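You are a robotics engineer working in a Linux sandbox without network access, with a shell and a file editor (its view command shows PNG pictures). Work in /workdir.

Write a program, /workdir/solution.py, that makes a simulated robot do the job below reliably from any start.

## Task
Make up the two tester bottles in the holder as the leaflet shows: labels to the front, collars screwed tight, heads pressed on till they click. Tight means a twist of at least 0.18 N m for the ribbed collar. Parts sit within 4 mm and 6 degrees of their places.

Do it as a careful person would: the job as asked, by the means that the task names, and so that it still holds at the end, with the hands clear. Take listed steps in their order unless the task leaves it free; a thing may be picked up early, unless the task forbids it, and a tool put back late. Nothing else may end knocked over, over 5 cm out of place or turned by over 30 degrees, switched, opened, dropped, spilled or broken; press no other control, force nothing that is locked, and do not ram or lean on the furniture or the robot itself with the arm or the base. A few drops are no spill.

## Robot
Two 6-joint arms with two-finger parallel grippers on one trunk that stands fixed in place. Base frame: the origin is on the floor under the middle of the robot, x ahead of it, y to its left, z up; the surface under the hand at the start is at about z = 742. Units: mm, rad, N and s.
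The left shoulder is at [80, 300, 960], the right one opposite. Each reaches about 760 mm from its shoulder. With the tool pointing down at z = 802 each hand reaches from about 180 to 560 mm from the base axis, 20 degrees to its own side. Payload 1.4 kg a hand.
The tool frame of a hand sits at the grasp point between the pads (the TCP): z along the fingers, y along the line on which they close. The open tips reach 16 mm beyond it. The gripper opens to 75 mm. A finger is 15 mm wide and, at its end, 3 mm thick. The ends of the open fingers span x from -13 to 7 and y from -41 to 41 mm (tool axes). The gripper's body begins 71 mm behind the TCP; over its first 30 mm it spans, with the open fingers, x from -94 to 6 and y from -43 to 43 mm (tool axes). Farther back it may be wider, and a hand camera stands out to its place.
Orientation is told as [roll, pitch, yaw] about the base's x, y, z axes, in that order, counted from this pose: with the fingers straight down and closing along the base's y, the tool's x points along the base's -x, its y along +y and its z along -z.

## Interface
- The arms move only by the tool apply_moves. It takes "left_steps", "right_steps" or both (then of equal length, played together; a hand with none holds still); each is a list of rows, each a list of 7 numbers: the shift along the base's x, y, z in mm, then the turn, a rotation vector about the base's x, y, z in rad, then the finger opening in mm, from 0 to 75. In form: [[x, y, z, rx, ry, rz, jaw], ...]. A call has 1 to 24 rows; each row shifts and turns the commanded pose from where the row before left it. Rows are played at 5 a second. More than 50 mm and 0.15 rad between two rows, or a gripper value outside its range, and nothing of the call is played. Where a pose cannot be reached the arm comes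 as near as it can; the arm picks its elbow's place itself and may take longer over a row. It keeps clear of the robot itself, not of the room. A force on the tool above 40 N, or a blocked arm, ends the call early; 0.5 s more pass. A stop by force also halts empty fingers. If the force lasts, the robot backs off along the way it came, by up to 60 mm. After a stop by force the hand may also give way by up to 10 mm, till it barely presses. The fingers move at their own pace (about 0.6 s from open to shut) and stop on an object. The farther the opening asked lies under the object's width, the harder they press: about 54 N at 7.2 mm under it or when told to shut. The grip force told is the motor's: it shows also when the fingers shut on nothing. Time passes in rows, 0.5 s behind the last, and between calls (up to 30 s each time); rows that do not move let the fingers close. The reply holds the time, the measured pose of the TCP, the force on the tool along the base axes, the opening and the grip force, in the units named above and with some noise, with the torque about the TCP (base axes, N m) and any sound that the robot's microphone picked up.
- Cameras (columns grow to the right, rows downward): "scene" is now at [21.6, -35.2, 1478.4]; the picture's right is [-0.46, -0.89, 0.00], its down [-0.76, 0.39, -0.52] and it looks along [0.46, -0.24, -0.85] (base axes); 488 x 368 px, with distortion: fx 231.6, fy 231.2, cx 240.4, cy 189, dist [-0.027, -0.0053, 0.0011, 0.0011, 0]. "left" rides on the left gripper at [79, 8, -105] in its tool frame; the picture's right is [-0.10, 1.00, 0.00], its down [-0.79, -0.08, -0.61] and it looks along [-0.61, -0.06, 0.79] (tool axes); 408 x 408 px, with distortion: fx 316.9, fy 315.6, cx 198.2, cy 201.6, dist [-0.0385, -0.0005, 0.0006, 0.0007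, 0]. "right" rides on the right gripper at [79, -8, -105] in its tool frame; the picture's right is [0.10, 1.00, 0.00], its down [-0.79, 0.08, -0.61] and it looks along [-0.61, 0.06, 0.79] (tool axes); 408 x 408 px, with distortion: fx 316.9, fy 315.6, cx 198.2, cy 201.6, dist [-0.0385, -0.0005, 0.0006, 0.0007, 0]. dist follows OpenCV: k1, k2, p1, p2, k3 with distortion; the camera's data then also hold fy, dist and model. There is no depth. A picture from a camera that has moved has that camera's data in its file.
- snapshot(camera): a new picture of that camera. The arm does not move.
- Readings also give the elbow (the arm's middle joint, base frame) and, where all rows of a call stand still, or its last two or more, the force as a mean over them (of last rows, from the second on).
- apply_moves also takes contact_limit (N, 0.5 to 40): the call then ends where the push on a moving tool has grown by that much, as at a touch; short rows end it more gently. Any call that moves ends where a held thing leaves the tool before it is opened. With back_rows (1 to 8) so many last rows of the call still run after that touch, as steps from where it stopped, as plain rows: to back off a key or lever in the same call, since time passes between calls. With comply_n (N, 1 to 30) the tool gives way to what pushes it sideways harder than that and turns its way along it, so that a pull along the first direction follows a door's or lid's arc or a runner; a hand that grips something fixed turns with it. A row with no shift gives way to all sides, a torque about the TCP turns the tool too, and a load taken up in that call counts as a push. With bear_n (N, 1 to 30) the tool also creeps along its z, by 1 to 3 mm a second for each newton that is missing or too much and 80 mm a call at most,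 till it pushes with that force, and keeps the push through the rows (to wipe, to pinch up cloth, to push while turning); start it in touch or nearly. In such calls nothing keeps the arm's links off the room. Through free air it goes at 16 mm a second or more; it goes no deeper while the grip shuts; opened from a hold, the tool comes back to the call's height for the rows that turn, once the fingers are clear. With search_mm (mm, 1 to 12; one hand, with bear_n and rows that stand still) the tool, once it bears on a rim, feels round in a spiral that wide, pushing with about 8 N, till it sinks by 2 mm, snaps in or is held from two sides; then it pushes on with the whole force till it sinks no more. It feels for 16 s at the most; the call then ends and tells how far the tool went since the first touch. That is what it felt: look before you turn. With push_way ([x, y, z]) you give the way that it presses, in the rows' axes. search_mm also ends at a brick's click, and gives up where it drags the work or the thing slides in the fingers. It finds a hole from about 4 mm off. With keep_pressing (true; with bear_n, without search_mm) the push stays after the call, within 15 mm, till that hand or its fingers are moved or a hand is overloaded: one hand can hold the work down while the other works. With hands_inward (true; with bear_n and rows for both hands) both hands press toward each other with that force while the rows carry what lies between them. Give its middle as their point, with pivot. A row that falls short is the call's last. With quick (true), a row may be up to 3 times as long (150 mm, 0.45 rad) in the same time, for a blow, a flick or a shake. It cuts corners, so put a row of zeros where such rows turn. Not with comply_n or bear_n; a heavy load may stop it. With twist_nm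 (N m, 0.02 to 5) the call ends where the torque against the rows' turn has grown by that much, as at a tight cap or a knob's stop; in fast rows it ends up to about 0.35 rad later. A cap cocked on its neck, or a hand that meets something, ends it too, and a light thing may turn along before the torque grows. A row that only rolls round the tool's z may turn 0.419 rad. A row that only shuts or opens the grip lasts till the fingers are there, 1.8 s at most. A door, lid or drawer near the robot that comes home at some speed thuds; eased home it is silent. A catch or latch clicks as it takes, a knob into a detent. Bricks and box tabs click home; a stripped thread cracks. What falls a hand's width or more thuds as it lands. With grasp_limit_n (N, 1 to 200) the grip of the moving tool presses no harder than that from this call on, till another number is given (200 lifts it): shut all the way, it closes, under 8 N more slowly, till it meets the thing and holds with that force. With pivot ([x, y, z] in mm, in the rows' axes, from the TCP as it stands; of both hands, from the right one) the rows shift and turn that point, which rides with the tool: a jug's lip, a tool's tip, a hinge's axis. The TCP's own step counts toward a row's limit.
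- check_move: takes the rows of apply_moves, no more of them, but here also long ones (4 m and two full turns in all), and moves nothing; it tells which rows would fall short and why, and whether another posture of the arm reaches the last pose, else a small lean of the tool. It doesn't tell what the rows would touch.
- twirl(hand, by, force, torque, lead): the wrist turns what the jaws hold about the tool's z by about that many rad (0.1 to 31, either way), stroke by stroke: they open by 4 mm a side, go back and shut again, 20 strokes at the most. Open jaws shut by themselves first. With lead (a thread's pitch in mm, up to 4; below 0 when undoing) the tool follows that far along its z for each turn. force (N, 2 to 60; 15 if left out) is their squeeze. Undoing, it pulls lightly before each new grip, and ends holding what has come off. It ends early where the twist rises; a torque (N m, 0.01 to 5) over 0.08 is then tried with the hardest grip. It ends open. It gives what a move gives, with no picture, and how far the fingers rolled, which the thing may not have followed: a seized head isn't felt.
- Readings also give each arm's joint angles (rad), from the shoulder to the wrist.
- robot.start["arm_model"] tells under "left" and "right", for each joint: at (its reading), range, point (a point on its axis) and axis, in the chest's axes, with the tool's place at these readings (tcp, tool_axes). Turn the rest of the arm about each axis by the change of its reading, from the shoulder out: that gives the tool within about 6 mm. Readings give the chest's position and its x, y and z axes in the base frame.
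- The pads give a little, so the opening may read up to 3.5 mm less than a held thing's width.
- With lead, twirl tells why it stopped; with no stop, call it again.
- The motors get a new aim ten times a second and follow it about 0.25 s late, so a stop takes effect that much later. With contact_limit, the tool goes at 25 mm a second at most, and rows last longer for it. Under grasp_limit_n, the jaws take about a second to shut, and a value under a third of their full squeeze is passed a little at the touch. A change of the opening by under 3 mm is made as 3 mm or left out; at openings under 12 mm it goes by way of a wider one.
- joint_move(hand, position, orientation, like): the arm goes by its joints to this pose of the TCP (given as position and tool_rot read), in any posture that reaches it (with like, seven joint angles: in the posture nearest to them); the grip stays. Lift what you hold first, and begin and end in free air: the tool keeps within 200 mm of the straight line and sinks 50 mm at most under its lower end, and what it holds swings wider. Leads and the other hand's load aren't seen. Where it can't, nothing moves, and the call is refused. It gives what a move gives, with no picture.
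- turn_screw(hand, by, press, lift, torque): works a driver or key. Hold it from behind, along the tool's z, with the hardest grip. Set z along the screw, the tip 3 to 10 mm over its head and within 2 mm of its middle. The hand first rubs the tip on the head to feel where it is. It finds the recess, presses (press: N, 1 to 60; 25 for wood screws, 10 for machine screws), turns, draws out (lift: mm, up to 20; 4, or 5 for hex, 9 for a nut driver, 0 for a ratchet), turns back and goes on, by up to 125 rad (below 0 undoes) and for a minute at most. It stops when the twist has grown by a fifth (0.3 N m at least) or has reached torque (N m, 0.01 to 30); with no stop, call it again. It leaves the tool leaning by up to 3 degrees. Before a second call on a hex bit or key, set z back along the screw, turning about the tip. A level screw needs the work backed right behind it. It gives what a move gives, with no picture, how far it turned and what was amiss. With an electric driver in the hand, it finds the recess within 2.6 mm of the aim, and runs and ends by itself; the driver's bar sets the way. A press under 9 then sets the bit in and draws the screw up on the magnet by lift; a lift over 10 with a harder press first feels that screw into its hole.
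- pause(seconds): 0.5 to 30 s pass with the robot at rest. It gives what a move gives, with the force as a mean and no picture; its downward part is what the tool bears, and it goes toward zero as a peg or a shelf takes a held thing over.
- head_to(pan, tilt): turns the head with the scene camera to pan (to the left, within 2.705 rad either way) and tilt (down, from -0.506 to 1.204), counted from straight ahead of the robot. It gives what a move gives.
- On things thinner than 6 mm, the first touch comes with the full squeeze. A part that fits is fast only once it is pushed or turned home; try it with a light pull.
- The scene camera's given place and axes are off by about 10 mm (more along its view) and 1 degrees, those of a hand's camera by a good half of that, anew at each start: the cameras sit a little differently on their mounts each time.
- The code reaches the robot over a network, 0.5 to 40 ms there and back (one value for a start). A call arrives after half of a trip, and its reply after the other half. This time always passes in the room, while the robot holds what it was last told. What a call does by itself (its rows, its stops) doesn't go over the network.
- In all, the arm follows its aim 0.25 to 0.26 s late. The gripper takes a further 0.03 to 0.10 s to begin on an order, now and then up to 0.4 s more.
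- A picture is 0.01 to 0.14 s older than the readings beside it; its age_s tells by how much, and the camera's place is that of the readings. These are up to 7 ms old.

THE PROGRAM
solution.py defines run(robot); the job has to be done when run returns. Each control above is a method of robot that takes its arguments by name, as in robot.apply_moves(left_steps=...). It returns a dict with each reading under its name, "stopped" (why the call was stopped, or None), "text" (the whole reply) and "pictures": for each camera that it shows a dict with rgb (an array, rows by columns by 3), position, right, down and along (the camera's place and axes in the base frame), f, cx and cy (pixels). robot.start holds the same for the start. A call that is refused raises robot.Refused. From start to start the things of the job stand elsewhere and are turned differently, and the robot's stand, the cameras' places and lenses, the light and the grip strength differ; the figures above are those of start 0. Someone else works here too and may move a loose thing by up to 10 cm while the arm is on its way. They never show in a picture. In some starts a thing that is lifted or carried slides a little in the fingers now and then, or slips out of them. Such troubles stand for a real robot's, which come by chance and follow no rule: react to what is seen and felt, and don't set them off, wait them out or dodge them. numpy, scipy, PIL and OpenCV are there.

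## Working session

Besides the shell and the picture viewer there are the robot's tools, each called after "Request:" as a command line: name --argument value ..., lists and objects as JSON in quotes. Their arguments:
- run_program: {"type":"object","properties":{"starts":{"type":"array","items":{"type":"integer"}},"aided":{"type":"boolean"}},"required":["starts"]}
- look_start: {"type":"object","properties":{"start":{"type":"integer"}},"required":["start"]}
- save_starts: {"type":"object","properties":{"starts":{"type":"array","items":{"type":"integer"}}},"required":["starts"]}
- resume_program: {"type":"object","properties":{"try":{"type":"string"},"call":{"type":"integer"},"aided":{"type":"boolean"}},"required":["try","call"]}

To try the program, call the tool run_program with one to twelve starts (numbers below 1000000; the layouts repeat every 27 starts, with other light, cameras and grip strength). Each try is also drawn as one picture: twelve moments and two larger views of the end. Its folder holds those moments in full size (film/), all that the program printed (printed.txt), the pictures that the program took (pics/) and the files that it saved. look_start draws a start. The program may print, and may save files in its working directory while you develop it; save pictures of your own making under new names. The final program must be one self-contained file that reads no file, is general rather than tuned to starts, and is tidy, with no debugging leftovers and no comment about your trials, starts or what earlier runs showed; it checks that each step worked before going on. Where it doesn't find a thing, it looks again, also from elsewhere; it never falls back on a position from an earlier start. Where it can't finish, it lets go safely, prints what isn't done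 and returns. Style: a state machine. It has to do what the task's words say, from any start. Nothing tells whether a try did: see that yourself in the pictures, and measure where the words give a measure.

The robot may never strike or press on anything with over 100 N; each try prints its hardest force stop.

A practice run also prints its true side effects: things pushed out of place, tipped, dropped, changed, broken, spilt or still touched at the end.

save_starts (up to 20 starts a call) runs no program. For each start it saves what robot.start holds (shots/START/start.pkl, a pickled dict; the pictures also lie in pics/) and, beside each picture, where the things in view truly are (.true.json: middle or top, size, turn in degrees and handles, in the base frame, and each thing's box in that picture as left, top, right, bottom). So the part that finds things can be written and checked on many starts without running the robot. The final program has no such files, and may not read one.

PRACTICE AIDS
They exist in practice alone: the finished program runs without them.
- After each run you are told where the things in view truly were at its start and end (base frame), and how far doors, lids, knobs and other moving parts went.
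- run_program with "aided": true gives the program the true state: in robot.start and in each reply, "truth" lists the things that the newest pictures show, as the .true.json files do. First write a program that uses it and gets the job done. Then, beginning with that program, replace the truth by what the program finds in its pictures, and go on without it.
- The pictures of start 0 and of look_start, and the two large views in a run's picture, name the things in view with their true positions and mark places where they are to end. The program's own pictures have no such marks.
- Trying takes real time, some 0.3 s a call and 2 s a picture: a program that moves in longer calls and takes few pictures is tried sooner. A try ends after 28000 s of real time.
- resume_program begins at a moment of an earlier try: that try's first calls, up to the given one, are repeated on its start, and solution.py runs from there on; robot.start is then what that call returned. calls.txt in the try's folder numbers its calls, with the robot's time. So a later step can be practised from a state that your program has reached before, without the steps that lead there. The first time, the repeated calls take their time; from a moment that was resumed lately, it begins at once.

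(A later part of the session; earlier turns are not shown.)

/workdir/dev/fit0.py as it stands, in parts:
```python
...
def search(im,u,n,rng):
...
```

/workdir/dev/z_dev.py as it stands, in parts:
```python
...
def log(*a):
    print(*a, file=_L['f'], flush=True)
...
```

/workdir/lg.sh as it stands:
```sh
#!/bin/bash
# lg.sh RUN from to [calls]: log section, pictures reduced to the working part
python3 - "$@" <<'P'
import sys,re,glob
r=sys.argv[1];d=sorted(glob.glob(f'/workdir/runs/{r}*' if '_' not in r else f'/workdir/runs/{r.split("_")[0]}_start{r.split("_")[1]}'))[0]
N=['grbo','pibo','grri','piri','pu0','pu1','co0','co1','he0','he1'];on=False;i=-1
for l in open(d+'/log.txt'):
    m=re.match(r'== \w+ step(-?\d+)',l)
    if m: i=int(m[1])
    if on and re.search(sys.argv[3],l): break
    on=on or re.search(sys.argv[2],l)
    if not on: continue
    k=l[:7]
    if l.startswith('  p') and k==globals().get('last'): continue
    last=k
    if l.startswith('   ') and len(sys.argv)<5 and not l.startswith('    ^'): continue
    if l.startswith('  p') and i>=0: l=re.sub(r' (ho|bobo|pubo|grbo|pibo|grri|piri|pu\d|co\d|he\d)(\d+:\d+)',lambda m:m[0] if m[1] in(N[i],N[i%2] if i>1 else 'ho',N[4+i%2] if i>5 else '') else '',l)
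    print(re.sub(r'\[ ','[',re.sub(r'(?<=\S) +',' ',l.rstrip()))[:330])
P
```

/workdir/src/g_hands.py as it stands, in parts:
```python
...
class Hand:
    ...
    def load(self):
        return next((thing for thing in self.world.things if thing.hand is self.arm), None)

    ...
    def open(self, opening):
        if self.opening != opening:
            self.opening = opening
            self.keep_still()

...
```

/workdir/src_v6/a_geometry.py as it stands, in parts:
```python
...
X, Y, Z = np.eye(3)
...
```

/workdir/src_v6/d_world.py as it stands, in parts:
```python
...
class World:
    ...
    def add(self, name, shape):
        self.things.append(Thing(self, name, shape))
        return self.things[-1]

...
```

Request:
run_program --starts '[94,95,96,97,98,99,100,101,102,103,104,105]' --aided true

```text
start 94: the program ran to its end; ended at 745 s after 543 calls; force stops 0; side effects: none; picture: runs/039_start94/film.png
truly, at the start (base frame, mm): green bottle middle [458.0, 222.0, 837.0], turned -84.0 degrees; green neck ring middle [366.0, 328.0, 763.0], turned -39.0 degrees; pump middle [549.0, -179.0, 862.0], turned -80.0 degrees; pink bottle middle [463.0, 307.0, 837.0], turned -81.0 degrees; pink neck ring middle [388.0, 254.0, 763.0], turned -21.0 degrees; pump middle [562.0, -248.0, 862.0], turned -80.0 degrees; ribbed collar middle [455.0, -153.0, 767.0], turned -80.0 degrees; pump head middle [460.0, -255.0, 768.0], turned -80.0 degrees; ribbed collar middle [464.0, -204.0, 767.0], turned -80.0 degrees; pump head middle [469.0, -305.0, 768.0], turned -80.0 degrees; bottle board middle [413.0, 267.0, 753.0], turned -84.0 degrees; pump board middle [508.0, -222.0, 833.0], turned -80.0 degrees; orange towel middle [585.0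, 513.0, 776.0], its own corners [[653.0, 404.0, 751.0], [540.0, 514.0, 753.0], [619.0, 560.0, 787.0], [634.0, 443.0, 792.0]], 17% lying open; bottle holder middle [433.0, 23.0, 775.0], turned -80.0 degrees; tester leaflet middle [731.0, 143.0, 882.0], turned -81.0 degrees; teal t-shirt middle [762.0, -389.0, 777.0], its own corners (two of the hem, then the upper outer ends) [[827.0, -396.0, 751.0], [783.0, -315.0, 751.0], [749.0, -294.0, 750.0], [819.0, -462.0, 750.0]], the middle of its top edge [660.0, -386.0, 751.0], 20% lying open
truly, at the end (base frame, mm): green bottle middle [429.0, 73.0, 841.0], turned -80.0 degrees; green neck ring middle [430.0, 72.0, 895.0], turned -81.0 degrees; pump middle [430.0, 72.0, 866.0], turned -41.0 degrees; pink bottle middle [447.0, -26.0, 841.0], turned -80.0 degrees; pink neck ring middle [446.0, -26.0, 895.0], turned -76.0 degrees; pump middle [447.0, -25.0, 866.0], turned -14.0 degrees; ribbed collar middle [429.0, 73.0, 916.0], turned -85.0 degrees; pump head middle [417.0, 70.0, 960.0], turned -82.0 degrees; ribbed collar middle [447.0, -26.0, 916.0], turned -72.0 degrees; pump head middle [434.0, -27.0, 961.0], turned -84.0 degrees; bottle board middle [413.0, 267.0, 753.0], turned -84.0 degrees; orange towel middle [585.0, 513.0, 776.0], its own corners [[653.0, 404.0, 751.0], [540.0, 514.0, 753.0], [619.0, 560.0, 787.0], [634.0, 443.0, 792.0]], 17% lying open
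Both testers are made up.

start 95: the program ran to its end; ended at 840 s after 604 calls; force stops 0; side effects: none; picture: runs/039_start95/film.png
truly, at the start (base frame, mm): green bottle middle [478.0, 265.0, 819.0], turned -74.0 degrees; green neck ring middle [363.0, 369.0, 745.0], turned -101.0 degrees; pump middle [544.0, -149.0, 844.0], turned -81.0 degrees; pink bottle middle [471.0, 356.0, 819.0], turned -169.0 degrees; pink neck ring middle [421.0, 252.0, 745.0], turned 137.0 degrees; pump middle [554.0, -219.0, 844.0], turned -81.0 degrees; ribbed collar middle [450.0, -120.0, 749.0], turned -81.0 degrees; pump head middle [474.0, -211.0, 750.0], turned -85.0 degrees; ribbed collar middle [458.0, -171.0, 749.0], turned -81.0 degrees; pump head middle [460.0, -272.0, 750.0], turned -81.0 degrees; bottle holder middle [434.0, 57.0, 757.0], turned -81.0 degrees; bottle board middle [426.0, 302.0, 735.0], turned -74.0 degrees; pump board middle [501.0, -191.0, 815.0], turned -81.0 degrees
truly, at the end (base frame, mm): green bottle middle [431.0, 106.0, 823.0], turned -82.0 degrees; green neck ring middle [430.0, 105.0, 877.0], turned -154.0 degrees; pump middle [432.0, 107.0, 848.0], turned -30.0 degrees; pink bottle middle [446.0, 7.0, 823.0], turned -82.0 degrees; pink neck ring middle [445.0, 7.0, 877.0], turned 95.0 degrees; pump middle [447.0, 8.0, 848.0], turned -32.0 degrees; ribbed collar middle [446.0, 7.0, 898.0], turned -92.0 degrees; pump head middle [419.0, 105.0, 943.0], turned -84.0 degrees; ribbed collar middle [431.0, 106.0, 898.0], turned -73.0 degrees; pump head middle [434.0, 6.0, 943.0], turned -84.0 degrees; bottle board middle [426.0, 302.0, 735.0], turned -74.0 degrees
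Both testers are made up.

start 96: the program ran to its end; ended at 760 s after 551 calls; force stops 0; side effects: none; picture: runs/039_start96/film.png
truly, at the start (base frame, mm): green bottle middle [589.0, 53.0, 826.0], turned -103.0 degrees; green neck ring middle [466.0, 173.0, 744.0], turned 56.0 degrees; pump middle [555.0, -351.0, 851.0], turned -96.0 degrees; pink bottle middle [598.0, 170.0, 826.0], turned -151.0 degrees; pink neck ring middle [504.0, 112.0, 752.0], turned -24.0 degrees; ribbed collar middle [461.0, -274.0, 756.0], turned -168.0 degrees; pump head middle [449.0, -400.0, 757.0], turned -96.0 degrees; ribbed collar middle [467.0, -351.0, 756.0], turned -96.0 degrees; pump head middle [444.0, -449.0, 757.0], turned -96.0 degrees; pump board middle [504.0, -381.0, 822.0], turned -96.0 degrees; bottle holder middle [499.0, -124.0, 764.0], turned -96.0 degrees; bottle board middle [561.0, 110.0, 742.0], turned -103.0 degrees
truly, at the end (base frame, mm): green bottle middle [509.0, -76.0, 830.0], turned -96.0 degrees; green neck ring middle [508.0, -76.0, 884.0], turned 25.0 degrees; pump middle [509.0, -76.0, 855.0], turned -91.0 degrees; pink bottle middle [499.0, -175.0, 830.0], turned -96.0 degrees; pink neck ring middle [498.0, -175.0, 884.0], turned -57.0 degrees; pump middle [500.0, -175.0, 855.0], turned -61.0 degrees; ribbed collar middle [509.0, -76.0, 905.0], turned 159.0 degrees; pump head middle [497.0, -74.0, 949.0], turned -99.0 degrees; ribbed collar middle [499.0, -175.0, 905.0], turned -35.0 degrees; pump head middle [487.0, -173.0, 949.0], turned -98.0 degrees; pump board middle [504.0, -381.0, 822.0], turned -96.0 degrees
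pink bottle for the holder: it is not where it was
Both testers are made up.

start 97: the program ran to its end; ended at 737 s after 543 calls; force stops 0; side effects: none; picture: runs/039_start97/film.png
truly, at the start (base frame, mm): green bottle middle [505.0, 45.0, 832.0], turned -7.0 degrees; green neck ring middle [418.0, 203.0, 755.0], turned 56.0 degrees; pump middle [448.0, -348.0, 857.0], turned -101.0 degrees; pink bottle middle [542.0, 158.0, 832.0], turned -101.0 degrees; pink neck ring middle [446.0, 86.0, 758.0], turned -101.0 degrees; pump middle [435.0, -417.0, 857.0], turned -101.0 degrees; ribbed collar middle [371.0, -289.0, 762.0], turned -101.0 degrees; pump head middle [338.0, -386.0, 763.0], turned -101.0 degrees; ribbed collar middle [360.0, -340.0, 762.0], turned -101.0 degrees; pump head middle [328.0, -435.0, 763.0], turned -101.0 degrees; pump board middle [394.0, -373.0, 828.0], turned -101.0 degrees; bottle holder middle [415.0, -117.0, 770.0], turned -101.0 degrees; bottle board middle [493.0, 117.0, 748.0], turned -101.0 degrees
truly, at the end (base frame, mm): green bottle middle [430.0, -69.0, 836.0], turned -102.0 degrees; green neck ring middle [429.0, -69.0, 890.0], turned 48.0 degrees; pump middle [430.0, -68.0, 861.0], turned -51.0 degrees; pink bottle middle [410.0, -167.0, 836.0], turned -102.0 degrees; pink neck ring middle [409.0, -167.0, 890.0], turned -142.0 degrees; pump middle [411.0, -166.0, 861.0], turned -48.0 degrees; ribbed collar middle [430.0, -69.0, 911.0], turned -120.0 degrees; pump head middle [417.0, -65.0, 955.0], turned -103.0 degrees; ribbed collar middle [410.0, -167.0, 911.0], turned -35.0 degrees; pump head middle [398.0, -163.0, 955.0], turned -104.0 degrees; pump board middle [394.0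, -373.0, 828.0], turned -101.0 degrees; teal t-shirt middle [569.0, -621.0, 772.0], its own corners (two of the hem, then the upper outer ends) [[627.0, -652.0, 745.0], [616.0, -560.0, 745.0], [592.0, -528.0, 745.0], [596.0, -711.0, 745.0]], the middle of its top edge [475.0, -581.0, 746.0], 20% lying open
Both testers are made up.

start 98: the program ran to its end; ended at 790 s after 577 calls; force stops 0; side effects: none; picture: runs/039_start98/film.png
truly, at the start (base frame, mm): green bottle middle [543.0, 86.0, 829.0], turned -80.0 degrees; green neck ring middle [599.0, 208.0, 747.0], turned -92.0 degrees; pump middle [540.0, -307.0, 854.0], turned -88.0 degrees; pink bottle middle [531.0, 209.0, 829.0], turned -90.0 degrees; pink neck ring middle [396.0, 133.0, 751.0], turned 170.0 degrees; ribbed collar middle [450.0, -267.0, 759.0], turned -88.0 degrees; pump head middle [441.0, -370.0, 760.0], turned -88.0 degrees; ribbed collar middle [452.0, -319.0, 759.0], turned -88.0 degrees; pump head middle [443.0, -420.0, 760.0], turned -88.0 degrees; pump board middle [493.0, -344.0, 825.0], turned -88.0 degrees; bottle holder middle [463.0, -86.0, 767.0], turned -90.0 degrees; bottle board middle [492.0, 159.0, 745.0], turned -90.0 degrees
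truly, at the end (base frame, mm): green bottle middle [468.0, -36.0, 833.0], turned -90.0 degrees; green neck ring middle [467.0, -37.0, 887.0], turned -131.0 degrees; pump middle [468.0, -35.0, 858.0], turned -40.0 degrees; pink bottle middle [468.0, -137.0, 833.0], turned -90.0 degrees; pink neck ring middle [468.0, -136.0, 887.0], turned 130.0 degrees; pump middle [469.0, -137.0, 858.0], turned -58.0 degrees; ribbed collar middle [468.0, -36.0, 908.0], turned -42.0 degrees; pump head middle [455.0, -35.0, 952.0], turned -92.0 degrees; ribbed collar middle [468.0, -137.0, 908.0], turned -41.0 degrees; pump head middle [456.0, -137.0, 952.0], turned -92.0 degrees; pump board middle [493.0, -344.0, 825.0], turned -88.0 degrees
Both testers are made up.

start 99: the program ran to its end; ended at 755 s after 575 calls; force stops 0; side effects: none; picture: runs/039_start99/film.png
truly, at the start (base frame, mm): green bottle middle [599.0, 212.0, 837.0], turned -95.0 degrees; green neck ring middle [530.0, 351.0, 763.0], turned 97.0 degrees; pump middle [587.0, -204.0, 862.0], turned -93.0 degrees; pink bottle middle [607.0, 312.0, 837.0], turned -95.0 degrees; pink neck ring middle [534.0, 198.0, 763.0], turned 57.0 degrees; pump middle [583.0, -274.0, 862.0], turned -93.0 degrees; ribbed collar middle [487.0, -122.0, 765.0], turned -7.0 degrees; pump head middle [483.0, -257.0, 768.0], turned -93.0 degrees; ribbed collar middle [481.0, -189.0, 767.0], turned -179.0 degrees; pump head middle [480.0, -307.0, 768.0], turned -93.0 degrees; pump board middle [537.0, -236.0, 833.0], turned -93.0 degrees; bottle board middle [563.0, 265.0, 753.0], turned -95.0 degrees; bottle holder middle [521.0, 20.0, 775.0], turned -93.0 degrees; teal t-shirt middle [745.0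, -457.0, 777.0], its own corners (two of the hem, then the upper outer ends) [[807.0, -478.0, 751.0], [783.0, -390.0, 751.0], [755.0, -361.0, 750.0], [785.0, -541.0, 750.0]], the middle of its top edge [647.0, -430.0, 751.0], 20% lying open; orange towel middle [781.0, 462.0, 776.0], its own corners [[822.0, 341.0, 751.0], [737.0, 473.0, 753.0], [825.0, 500.0, 787.0], [812.0, 382.0, 792.0]], 17% lying open
truly, at the end (base frame, mm): green bottle middle [528.0, 69.0, 841.0], turned -93.0 degrees; green neck ring middle [527.0, 69.0, 895.0], turned 51.0 degrees; pump middle [529.0, 70.0, 866.0], turned -74.0 degrees; pink bottle middle [523.0, -30.0, 841.0], turned -93.0 degrees; pink neck ring middle [522.0, -30.0, 895.0], turned 26.0 degrees; pump middle [523.0, -30.0, 866.0], turned -66.0 degrees; ribbed collar middle [523.0, -30.0, 916.0], turned -55.0 degrees; pump head middle [516.0, 71.0, 960.0], turned -95.0 degrees; ribbed collar middle [528.0, 69.0, 916.0], turned 175.0 degrees; pump head middle [510.0, -29.0, 960.0], turned -96.0 degrees
Both testers are made up.

start 100: the program ran to its end; ended at 937 s after 706 calls; force stops 0; side effects: none; picture: runs/039_start100/film.png
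truly, at the start (base frame, mm): green bottle middle [556.0, 198.0, 835.0], turned -176.0 degrees; green neck ring middle [630.0, 236.0, 753.0], turned -33.0 degrees; pump middle [624.0, -190.0, 860.0], turned -84.0 degrees; pink bottle middle [549.0, 349.0, 835.0], turned 33.0 degrees; pink neck ring middle [436.0, 238.0, 761.0], turned 25.0 degrees; pump middle [632.0, -259.0, 860.0], turned -84.0 degrees; ribbed collar middle [532.0, -156.0, 765.0], turned -84.0 degrees; pump head middle [530.0, -259.0, 766.0], turned -84.0 degrees; ribbed collar middle [537.0, -208.0, 765.0], turned -84.0 degrees; pump head middle [543.0, -313.0, 766.0], turned 59.0 degrees; bottle board middle [505.0, 266.0, 751.0], turned -79.0 degrees; bottle holder middle [519.0, 18.0, 773.0], turned -82.0 degrees; orange towel middle [688.0, 502.0, 774.0], its own corners [[752.0, 391.0, 749.0], [643.0, 504.0, 751.0], [723.0, 547.0, 785.0], [734.0, 430.0, 790.0]], 17% lying open
truly, at the end (base frame, mm): green bottle middle [517.0, 69.0, 839.0], turned -82.0 degrees; green neck ring middle [516.0, 68.0, 893.0], turned -60.0 degrees; pump middle [517.0, 68.0, 864.0], turned -59.0 degrees; pink bottle middle [531.0, -32.0, 839.0], turned -82.0 degrees; pink neck ring middle [530.0, -32.0, 893.0], turned 30.0 degrees; pump middle [531.0, -31.0, 864.0], turned -17.0 degrees; ribbed collar middle [531.0, -32.0, 914.0], turned -90.0 degrees; pump head middle [519.0, -33.0, 959.0], turned -84.0 degrees; ribbed collar middle [517.0, 69.0, 914.0], turned -148.0 degrees; pump head middle [504.0, 67.0, 959.0], turned -83.0 degrees
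Both testers are made up.

start 101: the program ran to its end; ended at 807 s after 594 calls; force stops 0; side effects: none; picture: runs/039_start101/film.png
truly, at the start (base frame, mm): green bottle middle [544.0, 141.0, 832.0], turned -131.0 degrees; green neck ring middle [455.0, 270.0, 758.0], turned -120.0 degrees; pump middle [477.0, -270.0, 857.0], turned -100.0 degrees; pink bottle middle [575.0, 247.0, 832.0], turned -159.0 degrees; pink neck ring middle [429.0, 165.0, 758.0], turned -174.0 degrees; pump middle [465.0, -339.0, 857.0], turned -100.0 degrees; ribbed collar middle [398.0, -212.0, 762.0], turned -100.0 degrees; pump head middle [367.0, -310.0, 763.0], turned -100.0 degrees; ribbed collar middle [389.0, -263.0, 762.0], turned -100.0 degrees; pump head middle [358.0, -360.0, 763.0], turned -100.0 degrees; pump board middle [424.0, -296.0, 828.0], turned -100.0 degrees; bottle holder middle [440.0, -40.0, 770.0], turned -100.0 degrees; bottle board middle [513.0, 209.0, 748.0], turned -97.0 degrees
truly, at the end (base frame, mm): green bottle middle [453.0, 8.0, 836.0], turned -101.0 degrees; green neck ring middle [452.0, 7.0, 890.0], turned 149.0 degrees; pump middle [454.0, 8.0, 861.0], turned -71.0 degrees; pink bottle middle [435.0, -90.0, 836.0], turned -100.0 degrees; pink neck ring middle [434.0, -91.0, 890.0], turned 152.0 degrees; pump middle [436.0, -90.0, 861.0], turned -64.0 degrees; ribbed collar middle [435.0, -90.0, 911.0], turned -81.0 degrees; pump head middle [441.0, 11.0, 955.0], turned -102.0 degrees; ribbed collar middle [453.0, 8.0, 911.0], turned -150.0 degrees; pump head middle [423.0, -87.0, 955.0], turned -103.0 degrees; pump board middle [424.0, -296.0, 828.0], turned -100.0 degrees
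Both testers are made up.

start 102: the program ran to its end; ended at 720 s after 521 calls; force stops 0; side effects: none; picture: runs/039_start102/film.png
truly, at the start (base frame, mm): green bottle middle [494.0, 297.0, 823.0], turned -87.0 degrees; green neck ring middle [423.0, 402.0, 749.0], turned -33.0 degrees; pump middle [522.0, -117.0, 848.0], turned -87.0 degrees; pink bottle middle [493.0, 437.0, 823.0], turned -120.0 degrees; pink neck ring middle [419.0, 274.0, 749.0], turned 61.0 degrees; pump middle [525.0, -187.0, 848.0], turned -87.0 degrees; ribbed collar middle [432.0, -78.0, 753.0], turned -87.0 degrees; pump head middle [424.0, -181.0, 754.0], turned -87.0 degrees; ribbed collar middle [435.0, -130.0, 753.0], turned -87.0 degrees; pump head middle [427.0, -230.0, 754.0], turned -87.0 degrees; bottle holder middle [433.0, 99.0, 761.0], turned -87.0 degrees; bottle board middle [451.0, 345.0, 739.0], turned -87.0 degrees; pump board middle [476.0, -154.0, 819.0], turned -87.0 degrees
truly, at the end (base frame, mm): green bottle middle [435.0, 149.0, 827.0], turned -87.0 degrees; green neck ring middle [436.0, 150.0, 881.0], turned -87.0 degrees; pump middle [436.0, 149.0, 852.0], turned -62.0 degrees; pink bottle middle [440.0, 49.0, 827.0], turned -87.0 degrees; pink neck ring middle [440.0, 49.0, 881.0], turned 2.0 degrees; pump middle [441.0, 50.0, 852.0], turned -58.0 degrees; ribbed collar middle [435.0, 149.0, 902.0], turned -84.0 degrees; pump head middle [423.0, 149.0, 946.0], turned -88.0 degrees; ribbed collar middle [440.0, 49.0, 902.0], turned -76.0 degrees; pump head middle [428.0, 49.0, 946.0], turned -90.0 degrees; bottle board middle [451.0, 345.0, 739.0], turned -87.0 degrees
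Both testers are made up.

start 103: the program ran to its end; ended at 858 s after 605 calls; force stops 0; side effects: none; picture: runs/039_start103/film.png
truly, at the start (base frame, mm): green bottle middle [564.0, 50.0, 825.0], turned 164.0 degrees; green neck ring middle [482.0, 172.0, 749.0], turned 70.0 degrees; pump middle [500.0, -355.0, 850.0], turned -103.0 degrees; pink bottle middle [587.0, 137.0, 825.0], turned 137.0 degrees; pink neck ring middle [480.0, 114.0, 751.0], turned 163.0 degrees; pump middle [485.0, -423.0, 850.0], turned -103.0 degrees; ribbed collar middle [426.0, -260.0, 754.0], turned -138.0 degrees; pump head middle [389.0, -390.0, 756.0], turned -103.0 degrees; ribbed collar middle [412.0, -344.0, 755.0], turned -103.0 degrees; pump head middle [378.0, -439.0, 756.0], turned -103.0 degrees; pump board middle [446.0, -378.0, 821.0], turned -103.0 degrees; bottle holder middle [473.0, -123.0, 763.0], turned -103.0 degrees; bottle board middle [556.0, 109.0, 741.0], turned -103.0 degrees
truly, at the end (base frame, mm): green bottle middle [488.0, -75.0, 829.0], turned -103.0 degrees; green neck ring middle [487.0, -75.0, 883.0], turned 68.0 degrees; pump middle [489.0, -74.0, 854.0], turned -74.0 degrees; pink bottle middle [466.0, -173.0, 829.0], turned -103.0 degrees; pink neck ring middle [466.0, -173.0, 883.0], turned 139.0 degrees; pump middle [467.0, -173.0, 854.0], turned -77.0 degrees; ribbed collar middle [488.0, -75.0, 904.0], turned 173.0 degrees; pump head middle [476.0, -71.0, 948.0], turned -104.0 degrees; ribbed collar middle [466.0, -173.0, 904.0], turned -106.0 degrees; pump head middle [454.0, -169.0, 948.0], turned -105.0 degrees; pump board middle [446.0, -378.0, 821.0], turned -103.0 degrees
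collar for the pink bottle: it is not where it was
Both testers are made up.

start 104: the program ran to its end; ended at 864 s after 623 calls; force stops 0; side effects: none; picture: runs/039_start104/film.png
truly, at the start (base frame, mm): green bottle middle [450.0, 308.0, 829.0], turned -84.0 degrees; green neck ring middle [322.0, 435.0, 753.0], turned 70.0 degrees; pump middle [563.0, -79.0, 854.0], turned -77.0 degrees; pink bottle middle [422.0, 446.0, 829.0], turned 119.0 degrees; pink neck ring middle [433.0, 367.0, 755.0], turned 4.0 degrees; pump middle [578.0, -147.0, 854.0], turned -77.0 degrees; ribbed collar middle [468.0, -56.0, 759.0], turned -77.0 degrees; pump head middle [478.0, -159.0, 760.0], turned -77.0 degrees; ribbed collar middle [479.0, -107.0, 759.0], turned -77.0 degrees; pump head middle [489.0, -208.0, 760.0], turned -77.0 degrees; pump board middle [524.0, -124.0, 825.0], turned -77.0 degrees; bottle board middle [405.0, 354.0, 745.0], turned -84.0 degrees; bottle holder middle [439.0, 118.0, 767.0], turned -77.0 degrees; teal t-shirt middle [785.0, -279.0, 769.0], its own corners (two of the hem, then the upper outer ends) [[850.0, -283.0, 743.0], [803.0, -204.0, 743.0], [767.0, -185.0, 742.0], [846.0, -350.0, 742.0]], the middle of its top edge [683.0, -281.0, 743.0], 20% lying open
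truly, at the end (base frame, mm): green bottle middle [432.0, 169.0, 833.0], turned -77.0 degrees; green neck ring middle [431.0, 168.0, 887.0], turned -45.0 degrees; pump middle [432.0, 169.0, 858.0], turned -30.0 degrees; pink bottle middle [454.0, 70.0, 833.0], turned -77.0 degrees; pink neck ring middle [453.0, 70.0, 887.0], turned -42.0 degrees; pump middle [454.0, 70.0, 858.0], turned -49.0 degrees; ribbed collar middle [454.0, 70.0, 908.0], turned -144.0 degrees; pump head middle [420.0, 166.0, 952.0], turned -78.0 degrees; ribbed collar middle [432.0, 169.0, 908.0], turned -61.0 degrees; pump head middle [441.0, 68.0, 952.0], turned -79.0 degrees; bottle board middle [405.0, 354.0, 745.0], turned -84.0 degrees; orange towel middle [568.0, 614.0, 767.0], its own corners [[641.0, 509.0, 742.0], [523.0, 613.0, 744.0], [600.0, 662.0, 778.0], [620.0, 546.0, 784.0]], 17% lying open
pink bottle for the holder: it does not sit right
Both testers are made up.

start 105: the program ran to its end; ended at 837 s after 605 calls; force stops 0; side effects: none; picture: runs/039_start105/film.png
truly, at the start (base frame, mm): green bottle middle [496.0, 183.0, 826.0], turned -110.0 degrees; green neck ring middle [453.0, 244.0, 752.0], turned 50.0 degrees; pump middle [582.0, -216.0, 851.0], turned -83.0 degrees; pink bottle middle [545.0, 286.0, 826.0], turned -157.0 degrees; pink neck ring middle [411.0, 186.0, 752.0], turned 27.0 degrees; pump middle [591.0, -285.0, 851.0], turned -83.0 degrees; ribbed collar middle [489.0, -184.0, 756.0], turned -83.0 degrees; pump head middle [490.0, -287.0, 757.0], turned -83.0 degrees; ribbed collar middle [496.0, -236.0, 756.0], turned -83.0 degrees; pump head middle [496.0, -337.0, 757.0], turned -83.0 degrees; bottle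 board middle [475.0, 243.0, 742.0], turned -110.0 degrees
truly, at the end (base frame, mm): green bottle middle [475.0, 42.0, 830.0], turned -83.0 degrees; green neck ring middle [474.0, 42.0, 884.0], turned -1.0 degrees; pump middle [476.0, 42.0, 855.0], turned -50.0 degrees; pink bottle middle [488.0, -57.0, 830.0], turned -83.0 degrees; pink neck ring middle [488.0, -56.0, 884.0], turned 0.0 degrees; pump middle [488.0, -57.0, 855.0], turned -57.0 degrees; ribbed collar middle [488.0, -57.0, 905.0], turned -73.0 degrees; pump head middle [463.0, 41.0, 950.0], turned -85.0 degrees; ribbed collar middle [475.0, 42.0, 905.0], turned -127.0 degrees; pump head middle [475.0, -58.0, 950.0], turned -85.0 degrees
collar for the pink bottle: it is not where it was
Both testers are made up.
```

```bash
cd /workdir && cat > ov.sh <<'E'
#!/bin/bash
for d in /workdir/runs/$1_start*; do echo "${d##*/} $(tail -1 $d/log.txt) snaps $(grep -c heard $d/log.txt) $(grep -E '^== (SET_ASIDE|RAKE|HAND_OVER|LOCATE)' $d/log.txt | awk '{printf "%s/%s ", $2, $3}')"; grep -n -E '^!!|^==' $d/log.txt | awk '/!!/{print "    " prev " | " $0} {if(!/!!/)prev=$0}' | cut -c1-170; done
E
chmod +x ov.sh; ./ov.sh 039; python3 dev/ys7.py 39; ./lg.sh 039_104 'CARRY step1' 'PICK step2' | cut -c1-260
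```

```text
039_start100 end calls706 pics229 cpu90 snaps 2 SET_ASIDE/step8 
039_start101 end calls594 pics210 cpu82 snaps 2 
039_start102 end calls521 pics206 cpu81 snaps 2 
039_start103 end calls605 pics232 cpu109 snaps 2 SET_ASIDE/step1 LOCATE/step7 
    503:== PICK step7 collar call404 cpu76 | 509:!! Trouble it is not where it was
039_start104 end calls623 pics225 cpu88 snaps 2 
    142:== CHECK step1 pink bottle call97 cpu32 | 147:!! Trouble it does not sit right
039_start105 end calls605 pics240 cpu122 snaps 2 LOCATE/step7 RAKE/step7 LOCATE/step7 
    495:== PICK step7 collar call384 cpu66 | 501:!! Trouble it is not where it was
039_start94 end calls543 pics208 cpu85 snaps 2 
039_start95 end calls604 pics212 cpu83 snaps 2 
039_start96 end calls551 pics210 cpu90 snaps 2 LOCATE/step1 
    106:== PICK step1 pink bottle call68 cpu26 | 111:!! Trouble it is not where it was
039_start97 end calls543 pics212 cpu80 snaps 2 
039_start98 end calls577 pics210 cpu87 snaps 2 LOCATE/step2 
039_start99 end calls575 pics220 cpu83 snaps 2 
[(('move', False, 'n'), 179), (('move', True, 'n'), 206), (('open', False, 'n'), 146), (('open', True, 'back'), 13), (('open', True, 'n'), 206), (('shut', False, 'n'), 170), (('shut', True, 'back'), 33), (('shut', True, 'n'), 182), (('twist', False, 'n'), 170), (('twist', True, 'n'), 182)]
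14
039_100 c541 open t1 dy-41 dp0.5 g48.0; 039_100 c555 shut t1 dy-9 dp2.5 g30.8; 039_103 c513 shut t1 dy-24 dp1.0 g30.0; 039_104 c404 open t1 dy-13 dp0.3 g47.9; 039_104 c507 open t1 dy-13 dp1.2 g47.9; 039_95 c372 open t1 dy-33 dp1.7 g47.9; 039_95 c479 open t1 dy-21 dp0.3 g47.9; 039_95 c489 shut t1 dy-21 dp1.6 g30.8; 039_96 c352 open t1 dy-28 dp0.1 g47.7; 039_97 c442 open t1 dy-31 dp0.6 g48.4; 039_98 c363 shut t1 dy-20 dp0.6 g30.9; 039_98 c468 open t1 dy-15 dp0.6 g48.0; 039_98 c470 shut t1 dy-14 dp1.2 g30.9; 039_98 c472 open t1 dy-14 dp0.4 g47.8
== CARRY step1 pink bottle call78 cpu28
  p37 r ho585:77 pibo191:92 seat[-1.7 -0.4 55. ] ax[0.1 0.3] yaw-2.5 btilt0.1 inhand[-1.5 -0.2 4.9] a[-28.8 2.7] T[-5.4 -4.9 2.2]/2 T[-3.6 -3.8 2.2]
  p38 l ho6:97 pibo245:77 seat[1.5 -3. 55.2] ax[-2. 1.2] yaw-4.4 btilt0.1 inhand[-3.3 -0. 4.4] a[-28.5 -0. ] T[-4.8 -6.1 2.6]/2 T[-3.6 -3.8 2.5]
  p39 r ho586:77 pibo191:91 seat[1.8 -1. 55.5] ax[-2.1 0.6] yaw-3.9 btilt0.1 inhand[-3.3 -0. 4.3] a[-29.1 0.1] T[-5. -5.1 3.1]/2 T[-3.5 -3.8 2.6]
== INSERT step1 pink bottle call85 cpu30
  p40 l ho32:86 pibo251:78 seat[0.4 -1.9 41.1] ax[-0.1 0.4] yaw-1.1 btilt0.1 inhand[-3.5 -0.1 4.5] a[-28.6 -0.2] T[-4.9 -6.9 2.8] T[-4. -3.9 2.7]
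  p41 r ho537:76 pibo250:88 seat[0.9 0.3 41.3] ax[-0.3 -0.3] yaw-1.1 btilt0.1 inhand[-3.3 -0.2 4.4] a[-29.2 -0.2] T[-4.9 -5.7 3. ] T[-4. -3.9 2.7]
  p42 l ho45:75 pibo248:77 seat[0.4 -0.6 32. ] ax[0.1 0. ] yaw-0.5 btilt0.1 inhand[-3.5 -0.1 4.5] a[-29.2 -0. ] T[-4.8 -6.1 3. ]/1 T[-4. -3.8 3. ]
  p43 r ho535:77 pibo264:84 seat[0.4 -0.2 32.4] ax[0.1 0. ] yaw-0.0 btilt0.1 inhand[-3.3 -0.1 4.2] a[-29.1 0. ] T[-4.8 -5.6 3.4]/1 T[-3.9 -3.8 3. ]
== RELEASE step1 pink bottle call95 cpu32
== CHECK step1 pink bottle call97 cpu32
  p44 s ho60:46 pibo71:81 seat[-2.6 -0.6 1.8] ax[1.2 0.5] yaw0.1 btilt0.1 T[-5.3 -4.7 4.9] T[-3.9 -3.8 3.1]
  p45 r ho534:77 pibo294:87 seat[-4.3 0.3 -1.3] ax[2.8 -0.2] yaw0.9 btilt0.1 T[-4.6 -4.7 2.7] T[-3.8 -3.8 4.1]
  p46 l ho77:71 pibo211:70 seat[-0.2 -0.1 -0.6] ax[0.1 0.1] yaw1.4 btilt0.1 T[-4. -4.4 3.8] T[-3.2 -3.5 4.4]
!! Trouble it does not sit right
== RECOVER step1 pink bottle call100 cpu33
== CHOOSE step1 pink bottle call105 cpu33
  p47 s ho201:66 pibo73:68 seat[0.7 1.3 0.4] ax[-0.1 0.1] yaw1.4 btilt0.1 T[-4.1 -2.9 4.6]
== PICK step1 pink bottle call106 cpu33
  p48 l ho4:100 pibo289:84 seat[-0.1 1. 0.3] ax[-0.2 -0.1] yaw1.8 btilt0.1 T[-5. -3.8 4.5] T[-3.8 -3.6 4.2]
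  p49 l ho23:92 pibo343:85 seat[0. 1. 0.3] ax[-0.2 -0.1] yaw1.7 btilt0.1 T[-5. -3.9 4.3] T[-3.9 -3.8 4. ]
  p50 l ho45:77 pibo380:83 seat[-0. 1. 0.4] ax[-0.2 -0.1] yaw1.7 btilt0.1 T[-5.1 -3.9 4.2] T[-4. -3.9 3.9]
== CHOOSE step1 pink bottle call114 cpu34
  p51 s ho193:68 pibo56:87 seat[-1.5 2.2 54.1] ax[0.2 -0.7] yaw2.0 btilt0.1 inhand[-1.6 0.3 3.3] a[-37.3 0.1] T[-3.9 -3.8 6. ] T[-3.9 -3.9 3.9]
== CARRY step1 pink bottle call115 cpu35
  p52 r ho403:76 pibo202:93 seat[-0.1 -0.8 50.6] ax[0.1 0.5] yaw0.3 btilt0.1 inhand[-1.1 0.3 4.5] a[-36.9 0.5] T[-2.9 -3.1 3.5] T[-4.6 -4.1 4. ]
  p53 l pibo357:72 seat[-0.2 0.1 51.1] ax[-0.3 -0.2] yaw1.2 btilt0.1 inhand[-1.7 0.6 3.4] a[-37. -0.4] T[-3.5 -3.3 4.1] T[-4.6 -4.2 4. ]
  p54 r ho404:75 pibo201:92 seat[0.1 -0.5 51. ] ax[-0.4 -0. ] yaw1.0 btilt0.1 inhand[-1.7 0.6 3.4] a[-36.8 -0.3] T[-3.3 -3.6 4.1] T[-4.6 -4.2 4. ]
== INSERT step1 pink bottle call120 cpu36
  p55 l pibo354:73 seat[-0.6 2.3 43.3] ax[0.2 -0.4] yaw0.8 btilt0.1 inhand[-1.6 0.6 3.2] a[-37.1 -0.5] T[-4.6 -3.5 4.3] T[-4.6 -4.3 4. ]
  p56 r ho396:73 pibo200:90 seat[-0.2 1.4 43.2] ax[0.1 -0.2] yaw0.5 btilt0.1 inhand[-1.7 0.6 3.4] a[-36.9 -0.4] T[-4.3 -3.9 4.2] T[-4.6 -4.2 4. ]
  p57 l pibo360:74 seat[-0.1 0.1 43.9] ax[0.1 -0.2] yaw0.2 btilt0.1 inhand[-1.7 0.6 3.2] a[-37.1 -0.5] T[-4. -3.2 3.8] T[-4.6 -4.3 3.9]
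  p58 r ho398:73 pibo200:90 seat[0.2 -0.6 43.9] ax[-0. 0.1] yaw0.0 btilt0.1 inhand[-1.7 0.6 3.3] a[-36.9 -0.4] T[-3.7 -3.5 3.8] T[-4.6 -4.3 4. ]
  p59 l pibo354:74 seat[-0.7 0.9 34.7] ax[0.2 -0.4] yaw0.3 btilt0.1 inhand[-1.6 0.6 3.1] a[-37.1 -0.6] T[-4.6 -2.9 4.6] T[-4.6 -4.3 3.9]
  p60 r ho396:75 pibo190:91 seat[-0.3 -0. 34.6] ax[0.1 -0.1] yaw0.0 btilt0.1 inhand[-1.8 0.5 3.3] a[-36.9 -0.5] T[-3.2 -3.3 4.5] T[-4.6 -4.3 3.9]
== RELEASE step1 pink bottle call132 cpu38
== CHECK step1 pink bottle call134 cpu38
  p61 s ho188:63 pibo51:76 seat[-1.9 -2.5 1.7] ax[0.8 1.2] yaw-0.3 btilt0.1 T[-4.5 -4.9 5.4] T[-4.3 -4.1 3.8]
  p62 r ho398:74 pibo198:87 seat[-1. -1.2 -0.3] ax[0.5 0.6] yaw-0.5 btilt0.1 T[-4.1 -4.4 3.5] T[-4.5 -4.3 3.8]
  p63 l ho3:100 pibo289:89 seat[0.4 -0.1 0. ] ax[-0.4 -0.1] yaw-0.3 btilt0.1 T[-4. -4.3 3.9] T[-4.4 -4.3 3.9]
== CHOOSE step1 pink bottle call137 cpu39
  p64 s ho187:64 pibo49:72 T[-0.8 -3. 3.3]/21 T[-3.2 -4.3 3.7]
```

```bash
cd /workdir && sed -n 136,148p runs/039_start104/log.txt | cut -c1-240; ./lg.sh 039_105 'PICK step7' 'CARRY step7' | cut -c1-200
```

```text
  p43 r ho535:77 bobo53:99 pubo204:79 grbo45:82 pibo264:84 pu118:84 co060:91 co137:95 he013:86 seat[ 0.4 -0.2 32.4] ax[0.1 0. ] yaw-0.0 btilt0.1 inhand[-3.3 -0.1  4.2] a[-29.1   0. ] T[-4.8 -5.6  3.4]/1 T[-3.9 -3.8  3. ]
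   c95 t148 l n8 d[ -0.5  -0.2 -33.6] r[ 0.1 -0.1 -0.1] j0  -> [454.5  72.4 905.7] F[-0.3  0.   0.7] M[0.01, 0.01, 0.01] g22.0/22.5  
== RELEASE step1 pink bottle call95 cpu32
   c96 t149 l n2 d[0. 0. 0.] r[0. 0. 0.] j39  -> [454.   71.2 905.6] F[-2.7  0.6 -1.3] M[-0.06, 0.02, 0.0] g38.8/0.1  
   c97 t150 l n5 d[ 0.6 14.3 43. ] r[-0.1 -0.  -0.1] j39  -> [456.3  88.2 945.9] F[-2.  -0.6 -2.2] M[-0.03, -0.03, 0.01] g38.8/0.1  
      lag [-1.2 -1.4  2. ] [ 2.7 -9.4  8.3 -5.9 -3.4 -0.3]
== CHECK step1 pink bottle call97 cpu32
  p44 s ho60:46 bobo74:96 pubo233:80 grbo61:75 pibo71:81 piri28:68 pu042:81 pu142:79 co028:81 co126:84 he018:89 he125:90 seat[-2.6 -0.6  1.8] ax[1.2 0.5] yaw0.1 btilt0.1 T[-5.3 -4.7  4.9] T[-3.9 -3.8  3.1]
  p45 r ho534:77 bobo53:99 pubo204:79 grbo45:81 pibo294:87 pu118:83 co060:91 co137:96 he013:80 seat[-4.3  0.3 -1.3] ax[ 2.8 -0.2] yaw0.9 btilt0.1 T[-4.6 -4.7  2.7] T[-3.8 -3.8  4.1]
  p46 l ho77:71 pubo342:58 grbo66:89 pibo211:70 pu070:74 pu127:80 co033:88 co115:51 he049:84 he142:86 seat[-0.2 -0.1 -0.6] ax[0.1 0.1] yaw1.4 btilt0.1 T[-4.  -4.4  3.8] T[-3.2 -3.5  4.4]
  p46 l pibo231:78 seat[2.6 5.9 2.3] ax[-0.5 -0.5] yaw-1.1 btilt0.1 T[-3.   1.1  6.7] T[-3.2 -3.5  4.4]
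!! Trouble it does not sit right
== RECOVER step1 pink bottle call100 cpu33
== PICK step7 collar call384 cpu66
  p166 r pibo29:87 co1146:32 T[-42.5 10.5 1.5] T[10.8 -3.8 1.6]
  find co1 True [523.1 -193.7 747.7] h-144 t0 ([543.0, -199.0, 756.0], -87.0, 0)
!! Trouble it is not where it was
== RECOVER step7 collar call387 cpu68
== CHOOSE step7 collar call390 cpu68
  p167 s pibo59:81 pu125:89
== LOCATE step7 collar call391 cpu68
  p168 r pibo75:99
  hints [577. -206.8 757.6] [736.5 -247.3 749.6] ([561.0, -204.0, 756.0], -88.0, 0)
  p169 r
  p170 r pibo16:94
  p171 r pibo22:94
  find co1 True [573.7 -207.5 747.8] h-118 t0 ([561.0, -204.0, 756.0], -88.0, 0)
== PICK step7 collar call400 cpu79
== RAKE step7 collar call400 cpu79
  p172 r co1116:91 T[12.9 -3.5 1.8] T[12.5 -3.1 2. ]
  p173 r co1123:82 T[12.9 -3.5 1.8] T[12.5 -3.1 2. ]
  p174 r co1196:81 T[12.8 -3.5 1.8] T[12.5 -3.1 2. ]
  p175 r co1180:78 T[12.8 -3.4 1.9] T[12.5 -3.1 2. ]
== LOCATE step7 collar call411 cpu91
  p176 r pibo47:95
  hints [538.8 -206.6 757.8] [700.8 -246.5 755.8] ([524.0, -204.0, 756.0], -87.0, 0)
  p177 r pibo30:89
  p178 r pibo3:34
  p179 r pibo18:100
  find co1 True [536.5 -207.2 747.9] h-79 t0 ([524.0, -204.0, 756.0], -87.0, 0)
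== PICK step7 collar call420 cpu101
  p180 r co1132:93 T[13.3 -3.1 1.8] T[12.7 -3. 2. ]
  p181 r co1141:90 T[13. -3.1 1.8] T[12.7 -3. 2. ]
  p182 r co1148:82 T[13. -3.1 1.9] T[12.7 -3. 2. ]
== CHOOSE step7 collar call429 cpu102
  p183 s pibo59:83 pu125:90 inhand[-0.5 0. 6.6] a[-44. -0.] T[12.9 -2.9 2. ] T[12.7 -3. 2. ]
```

```bash
cd /workdir/dev && cat core.py | head -40; cat > hy.py <<'E'
import glob,re,sys,pickle,numpy as np,collections
S=collections.defaultdict(list); ends=[]
for d in sorted(glob.glob('/workdir/runs/0*_start*')):
    r=d.split('/')[-1].replace('_start','_')
    if r[:3] not in sys.argv[1:]: continue
    state=None; seen=set(); seq=[]
    for l in open(d+'/log.txt'):
        m=re.match(r'== (\w+) step(\d+)',l)
        if m: state,step=m[1],int(m[2]); continue
        m=re.match(r'   c\d+ t\d+ (\w) .*heard',l)
        if m: arm=m[1]
        m=re.match(r'  p(\d+) (\w) .* yaw(\S+) ',l)
        if not m or step<8 or state not in('CARRY','PRESS','CHECK') or m[1] in seen: continue
        seen.add(m[1]); T=pickle.load(open(f'{d}/st/p{int(m[1]):03d}.pkl','rb'))[2]
        b=[x for x in T if x['name']==('green bottle','pink bottle')[step%2]]
        if not b: continue
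        h=[x for x in T if x['name']=='pump head' and np.linalg.norm((np.array(x['centre'])-b[0]['centre'])[:2])<35]
        if not h: continue
        seq.append((state,m[2],float(m[3]),h[0]['yaw']-b[0]['yaw']))
        if state=='CHECK' and len(seq)>1 and seq[-2][0]=='CHECK':
            pre=[s for s in seq if s[0]=='PRESS'][-1]
            ends.append((r,arm,pre[2],pre[3],seq[-1][2],seq[-1][3])); seq=[]
for a in 'lr':
    A=np.array([e[2:] for e in ends if e[1]==a])
    if len(A): print(a,len(A),'pre believed, pre true, post believed, post true',A.mean(0).round(2),A.std(0).round(2),A.min(0),A.max(0))
E
python3 hy.py 032 035 038 039
```

```text
import glob,os
os.environ.setdefault('OMP_NUM_THREADS','1');os.environ.setdefault('OPENBLAS_NUM_THREADS','1')
for _f in sorted(glob.glob('/workdir/src/[a-y]_*.py'))+['/workdir/dev/z_dev.py']: exec(compile(open(_f).read(),_f,'exec'))
np.set_printoptions(suppress=True,linewidth=200,precision=2)
L=_L;load=_load;short=_short;rel=_rel;true=_true
def rundir(r): return sorted(glob.glob(f'/workdir/runs/{r}*' if '_' not in r else f'/workdir/runs/{r.split("_")[0]}_start{r.split("_")[1]}'))[0]
def replay(r,n):
    d=rundir(r);job=_load(f'{d}/st/p{int(n):03d}.job',None);_L['job']=job
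    cam,data,_L['truth']=pickle.load(open(f'{d}/st/p{int(n):03d}.pkl','rb'));data['rgb']=cv2.imdecode(data['rgb'],1)
    pic=Picture(cam,data);pic.rgb=data['rgb'];arm=job.world.arms.get(cam)
    for t,c in zip(job.world.bottles,COLOURS): t.shape=bottle_shape(c)
    for t,c in zip(job.world.rings,COLOURS): t.shape=ring_shape(c)
    if arm: arm.move_to(pic.read_pose@inverse(arm.read_mount))
    job.eyes.picture=pic
    return job,pic
def draw(w,pic,k=1.5,label=''):
    im=cv2.resize(pic.rgb,None,fx=k,fy=k,interpolation=cv2.INTER_CUBIC)
    ts=[t for t in w.things[1:] if t.known]
    if ts:
        o=w.outline(pic,ts)[0]
        for p in ((o.pixel+.5)*k-.5).round().astype(int): im[p[1],p[0]]=(255,255,0) if im[p[1],p[0]].mean()<150 else (255,0,0)
    if pic.camera!='scene': im=np.ascontiguousarray(im[::-1,::-1])
    cv2.putText(im,label,(3,14),0,.5,(0,255,255),1);return im
def sheet(ims,cols):
    H=max(i.shape[0] for i in ims);W=max(i.shape[1] for i in ims)
    ims=[np.pad(i,((0,H-i.shape[0]),(0,W-i.shape[1]),(0,0))) for i in ims];cols=min(cols,len(ims));ims+=[ims[0]*0]*(-len(ims)%cols)
    cv2.imwrite('/tmp/m.png',np.vstack([np.hstack(ims[i:i+cols]) for i in range(0,len(ims),cols)])[...,::-1])
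l 8 pre believed, pre true, post believed, post true [-0.08  0.38 -0.66 -1.38] [0.26 0.48 0.37 0.48] [-0.4  0.  -1.4 -2. ] [ 0.4  1.  -0.1 -1. ]
r 85 pre believed, pre true, post believed, post true [ 0.01 -0.62 -1.4  -2.15] [0.26 0.65 0.47 0.68] [-0.5 -2.  -2.5 -4. ] [ 1.2  2.  -0.3 -1. ]
```

```bash
cd /workdir/dev && cat > fin.py <<'E'
import glob,re,sys,pickle,numpy as np,collections
np.set_printoptions(suppress=True,precision=1)
S=collections.defaultdict(list)
for d in sorted(glob.glob('/workdir/runs/0*_start*')):
    r=d.split('/')[-1].replace('_start','_')
    if r[:3] not in sys.argv[1:] or 'Both' not in open(d+'/printed.txt').read(): continue
    P=sorted(glob.glob(d+'/st/p*.pkl')); T=pickle.load(open(P[-1],'rb'))[2]+pickle.load(open(P[-2],'rb'))[2]
    def first(ps): return next(x for p in ps for x in pickle.load(open(p,'rb'))[2] if x['name']=='bottle holder')
    H,H0=first(P[::-1]),first(P); a=np.radians(H['yaw']+90); R=np.array([[np.cos(a),np.sin(a),0],[-np.sin(a),np.cos(a),0],[0,0,1]])
    S['holder'].append([*(np.array(H['centre'])-H0['centre']),H['yaw']-H0['yaw'],r])
    done=set()
    for x in T:
        k=x['name'].split()[-1]
        if k in('bottle','ring','pump','collar','head'):
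            p=R@(np.array(x['centre'])-H['centre']); s=np.sign(p[1]); p[1]-=50*s; p[0]-=5-12.7*(k=='head')
            if (k,s) not in done: S[k].append([*p,(x['yaw']-H['yaw'])*(k in('bottle','head')),r]); done.add((k,s))
for k,v in S.items():
    A=np.array([x[:4] for x in v],float); n=np.linalg.norm(A[:,:2],axis=1)
    print(k,len(A),'mean',A.mean(0),'sd',A.std(0),'min',A.min(0),'max',A.max(0),'worst',[(round(n[i],1),v[i][4]) for i in np.argsort(-n)[:3]])
E
python3 fin.py 032 035 038 039 | sed 's/np.float64//g'
```

```text
holder 46 mean [ 0.  0.  0. -0.] sd [0.1 0.3 0.  0.2] min [ 0. -1.  0. -1.] max [1. 1. 0. 0.] worst [((1.0), '035_58'), ((1.0), '038_85'), ((1.0), '035_57')]
bottle 92 mean [-0.5 -0.2 66.  -0.2] sd [0.5 0.6 0.  0.5] min [-1.4 -1.2 66.  -2. ] max [ 0.6  1.3 66.   0. ] worst [((1.7), '038_56'), ((1.6), '039_95'), ((1.6), '035_55')]
ring 92 mean [ -1.1  -0.3 120.    0. ] sd [0.7 0.9 0.  0. ] min [ -2.3  -1.9 120.    0. ] max [  0.7   2.2 120.    0. ] worst [((3.0), '039_95'), ((2.7), '035_57'), ((2.5), '038_85')]
pump 92 mean [ 0.1 -0.  90.9  0. ] sd [0.6 0.7 0.3 0. ] min [-1.6 -1.3 90.   0. ] max [ 1.3  1.9 91.   0. ] worst [((1.9), '035_57'), ((1.8), '032_53'), ((1.7), '035_35')]
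collar 92 mean [ -0.5  -0.2 141.    0. ] sd [0.5 0.6 0.  0. ] min [ -1.4  -1.2 141.    0. ] max [  0.6   1.3 141.    0. ] worst [((1.7), '038_56'), ((1.6), '039_95'), ((1.6), '035_55')]
head 92 mean [ -0.3   0.4 185.2  -2.3] sd [0.6 0.7 0.4 0.7] min [ -1.9  -1.  184.   -4. ] max [  0.9   2.1 186.   -1. ] worst [((2.1), '035_57'), ((2.0), '032_48'), ((1.9), '032_41')]
```

```bash
cd /workdir/dev && cat > ys8.py <<'E'
import glob,re,sys,numpy as np,collections,pickle
C=collections.Counter(); D=collections.Counter(); ev=[]
for d in sorted(glob.glob('/workdir/runs/0*_start*')):
    r=d.split('/')[-1].replace('_start','_')
    if r[:3] not in sys.argv[1:]: continue
    P=sorted(glob.glob(d+'/st/p*.pkl')); T=pickle.load(open(P[-1],'rb'))[2]+pickle.load(open(P[-2],'rb'))[2]
    ys=[];step=None
    for l in open(d+'/log.txt'):
        if l.startswith('=='):
            if ys:
                y=np.unwrap(ys,period=360); C[int(y[-1]-y.max())]+=1
                b=next(x for x in T if x['name']==('green bottle','pink bottle')[step%2])
                c=min((x for x in T if x['name']=='ribbed collar'),key=lambda x:np.linalg.norm(np.array(x['centre'])-b['centre']))
                e=int((b['yaw']-c['yaw']-y[-1]+180)%360-180); D[e]+=1
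                if y[-1]-y.max()<-2 or e<-1: ev.append((r,step,(y[-14:]-y.max()).astype(int).tolist(),e))
            ys=[]; step=int(re.search(r'step(\d+)',l)[1])
        m=re.search(r' Y(\d+)$',l)
        if m: ys.append(int(m[1]))
print('final-max',sorted(C.items())); print('end-final',sorted(D.items())); [print(e) for e in ev]
E
python3 ys8.py 032 035 038 039
```

```text
final-max [(-14, 2), (-13, 1), (-12, 2), (-10, 1), (-8, 2), (-6, 2), (-5, 4), (-4, 1), (-3, 1), (-2, 1), (-1, 22), (0, 56)]
end-final [(-1, 21), (0, 59), (1, 15)]
('032_49', 6, [-14, -15, -14, -14, -14, -14, -14, -14, -14, -14, -14, -14, -14, -14], -1)
('032_52', 7, [-1, -1, 0, 0, -1, -1, -1, -10, -10, -10, -10, -10, -10, -10], 0)
('035_35', 6, [-5, -5, -5, -4, -4, -4, -10, -8, -9, -9, -9, -8, -8, -8], 0)
('035_50', 6, [-6, -6, -13, -13, -13, -13, -13, -13, -13, -13, -13, -13, -13, -13], 0)
('035_59', 7, [-10, -10, -10, -8, -8, -8, -8, -6, -6, -6, -6, -6, -6, -6], 0)
('035_60', 7, [-8, -8, -12, -11, -11, -11, -17, -15, -15, -15, -15, -12, -12, -12], -1)
('035_61', 6, [-1, -1, -4, -4, -5, -5, -10, -9, -9, -9, -9, -8, -8, -8], 0)
('038_56', 7, [-1, -1, -1, 0, 0, 0, 0, 0, 0, 0, -5, -6, -6, -6], 0)
('038_84', 6, [-3, -3, -3, -3, -2, -2, -2, 0, 0, 0, -4, -5, -4, -4], -1)
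('038_85', 6, [-2, -2, -10, -6, -6, -6, -7, -6, -6, -6, -6, -5, -5, -5], 0)
('038_85', 7, [-7, -7, -9, -9, -10, -10, -19, -16, -17, -17, -16, -15, -14, -14], 0)
('038_93', 7, [-10, -10, -10, -7, -7, -7, -7, -6, -6, -6, -6, -5, -5, -5], 0)
('039_100', 7, [-16, -16, -16, -14, -14, -14, -13, -14, -13, -13, -13, -12, -12, -12], 0)
('039_103', 6, [-6, -6, -6, -6, -6, -6, -6, -6, -6, -6, -6, -5, -5, -5], -1)
('039_94', 7, [-6, -6, -7, -2, -2, -2, -6, -4, -4, -4, -8, -6, -5, -5], -1)
('039_95', 6, [-4, -4, -4, -3, -3, -3, -3, -1, -2, -2, -3, -3, -3, -3], -1)
```

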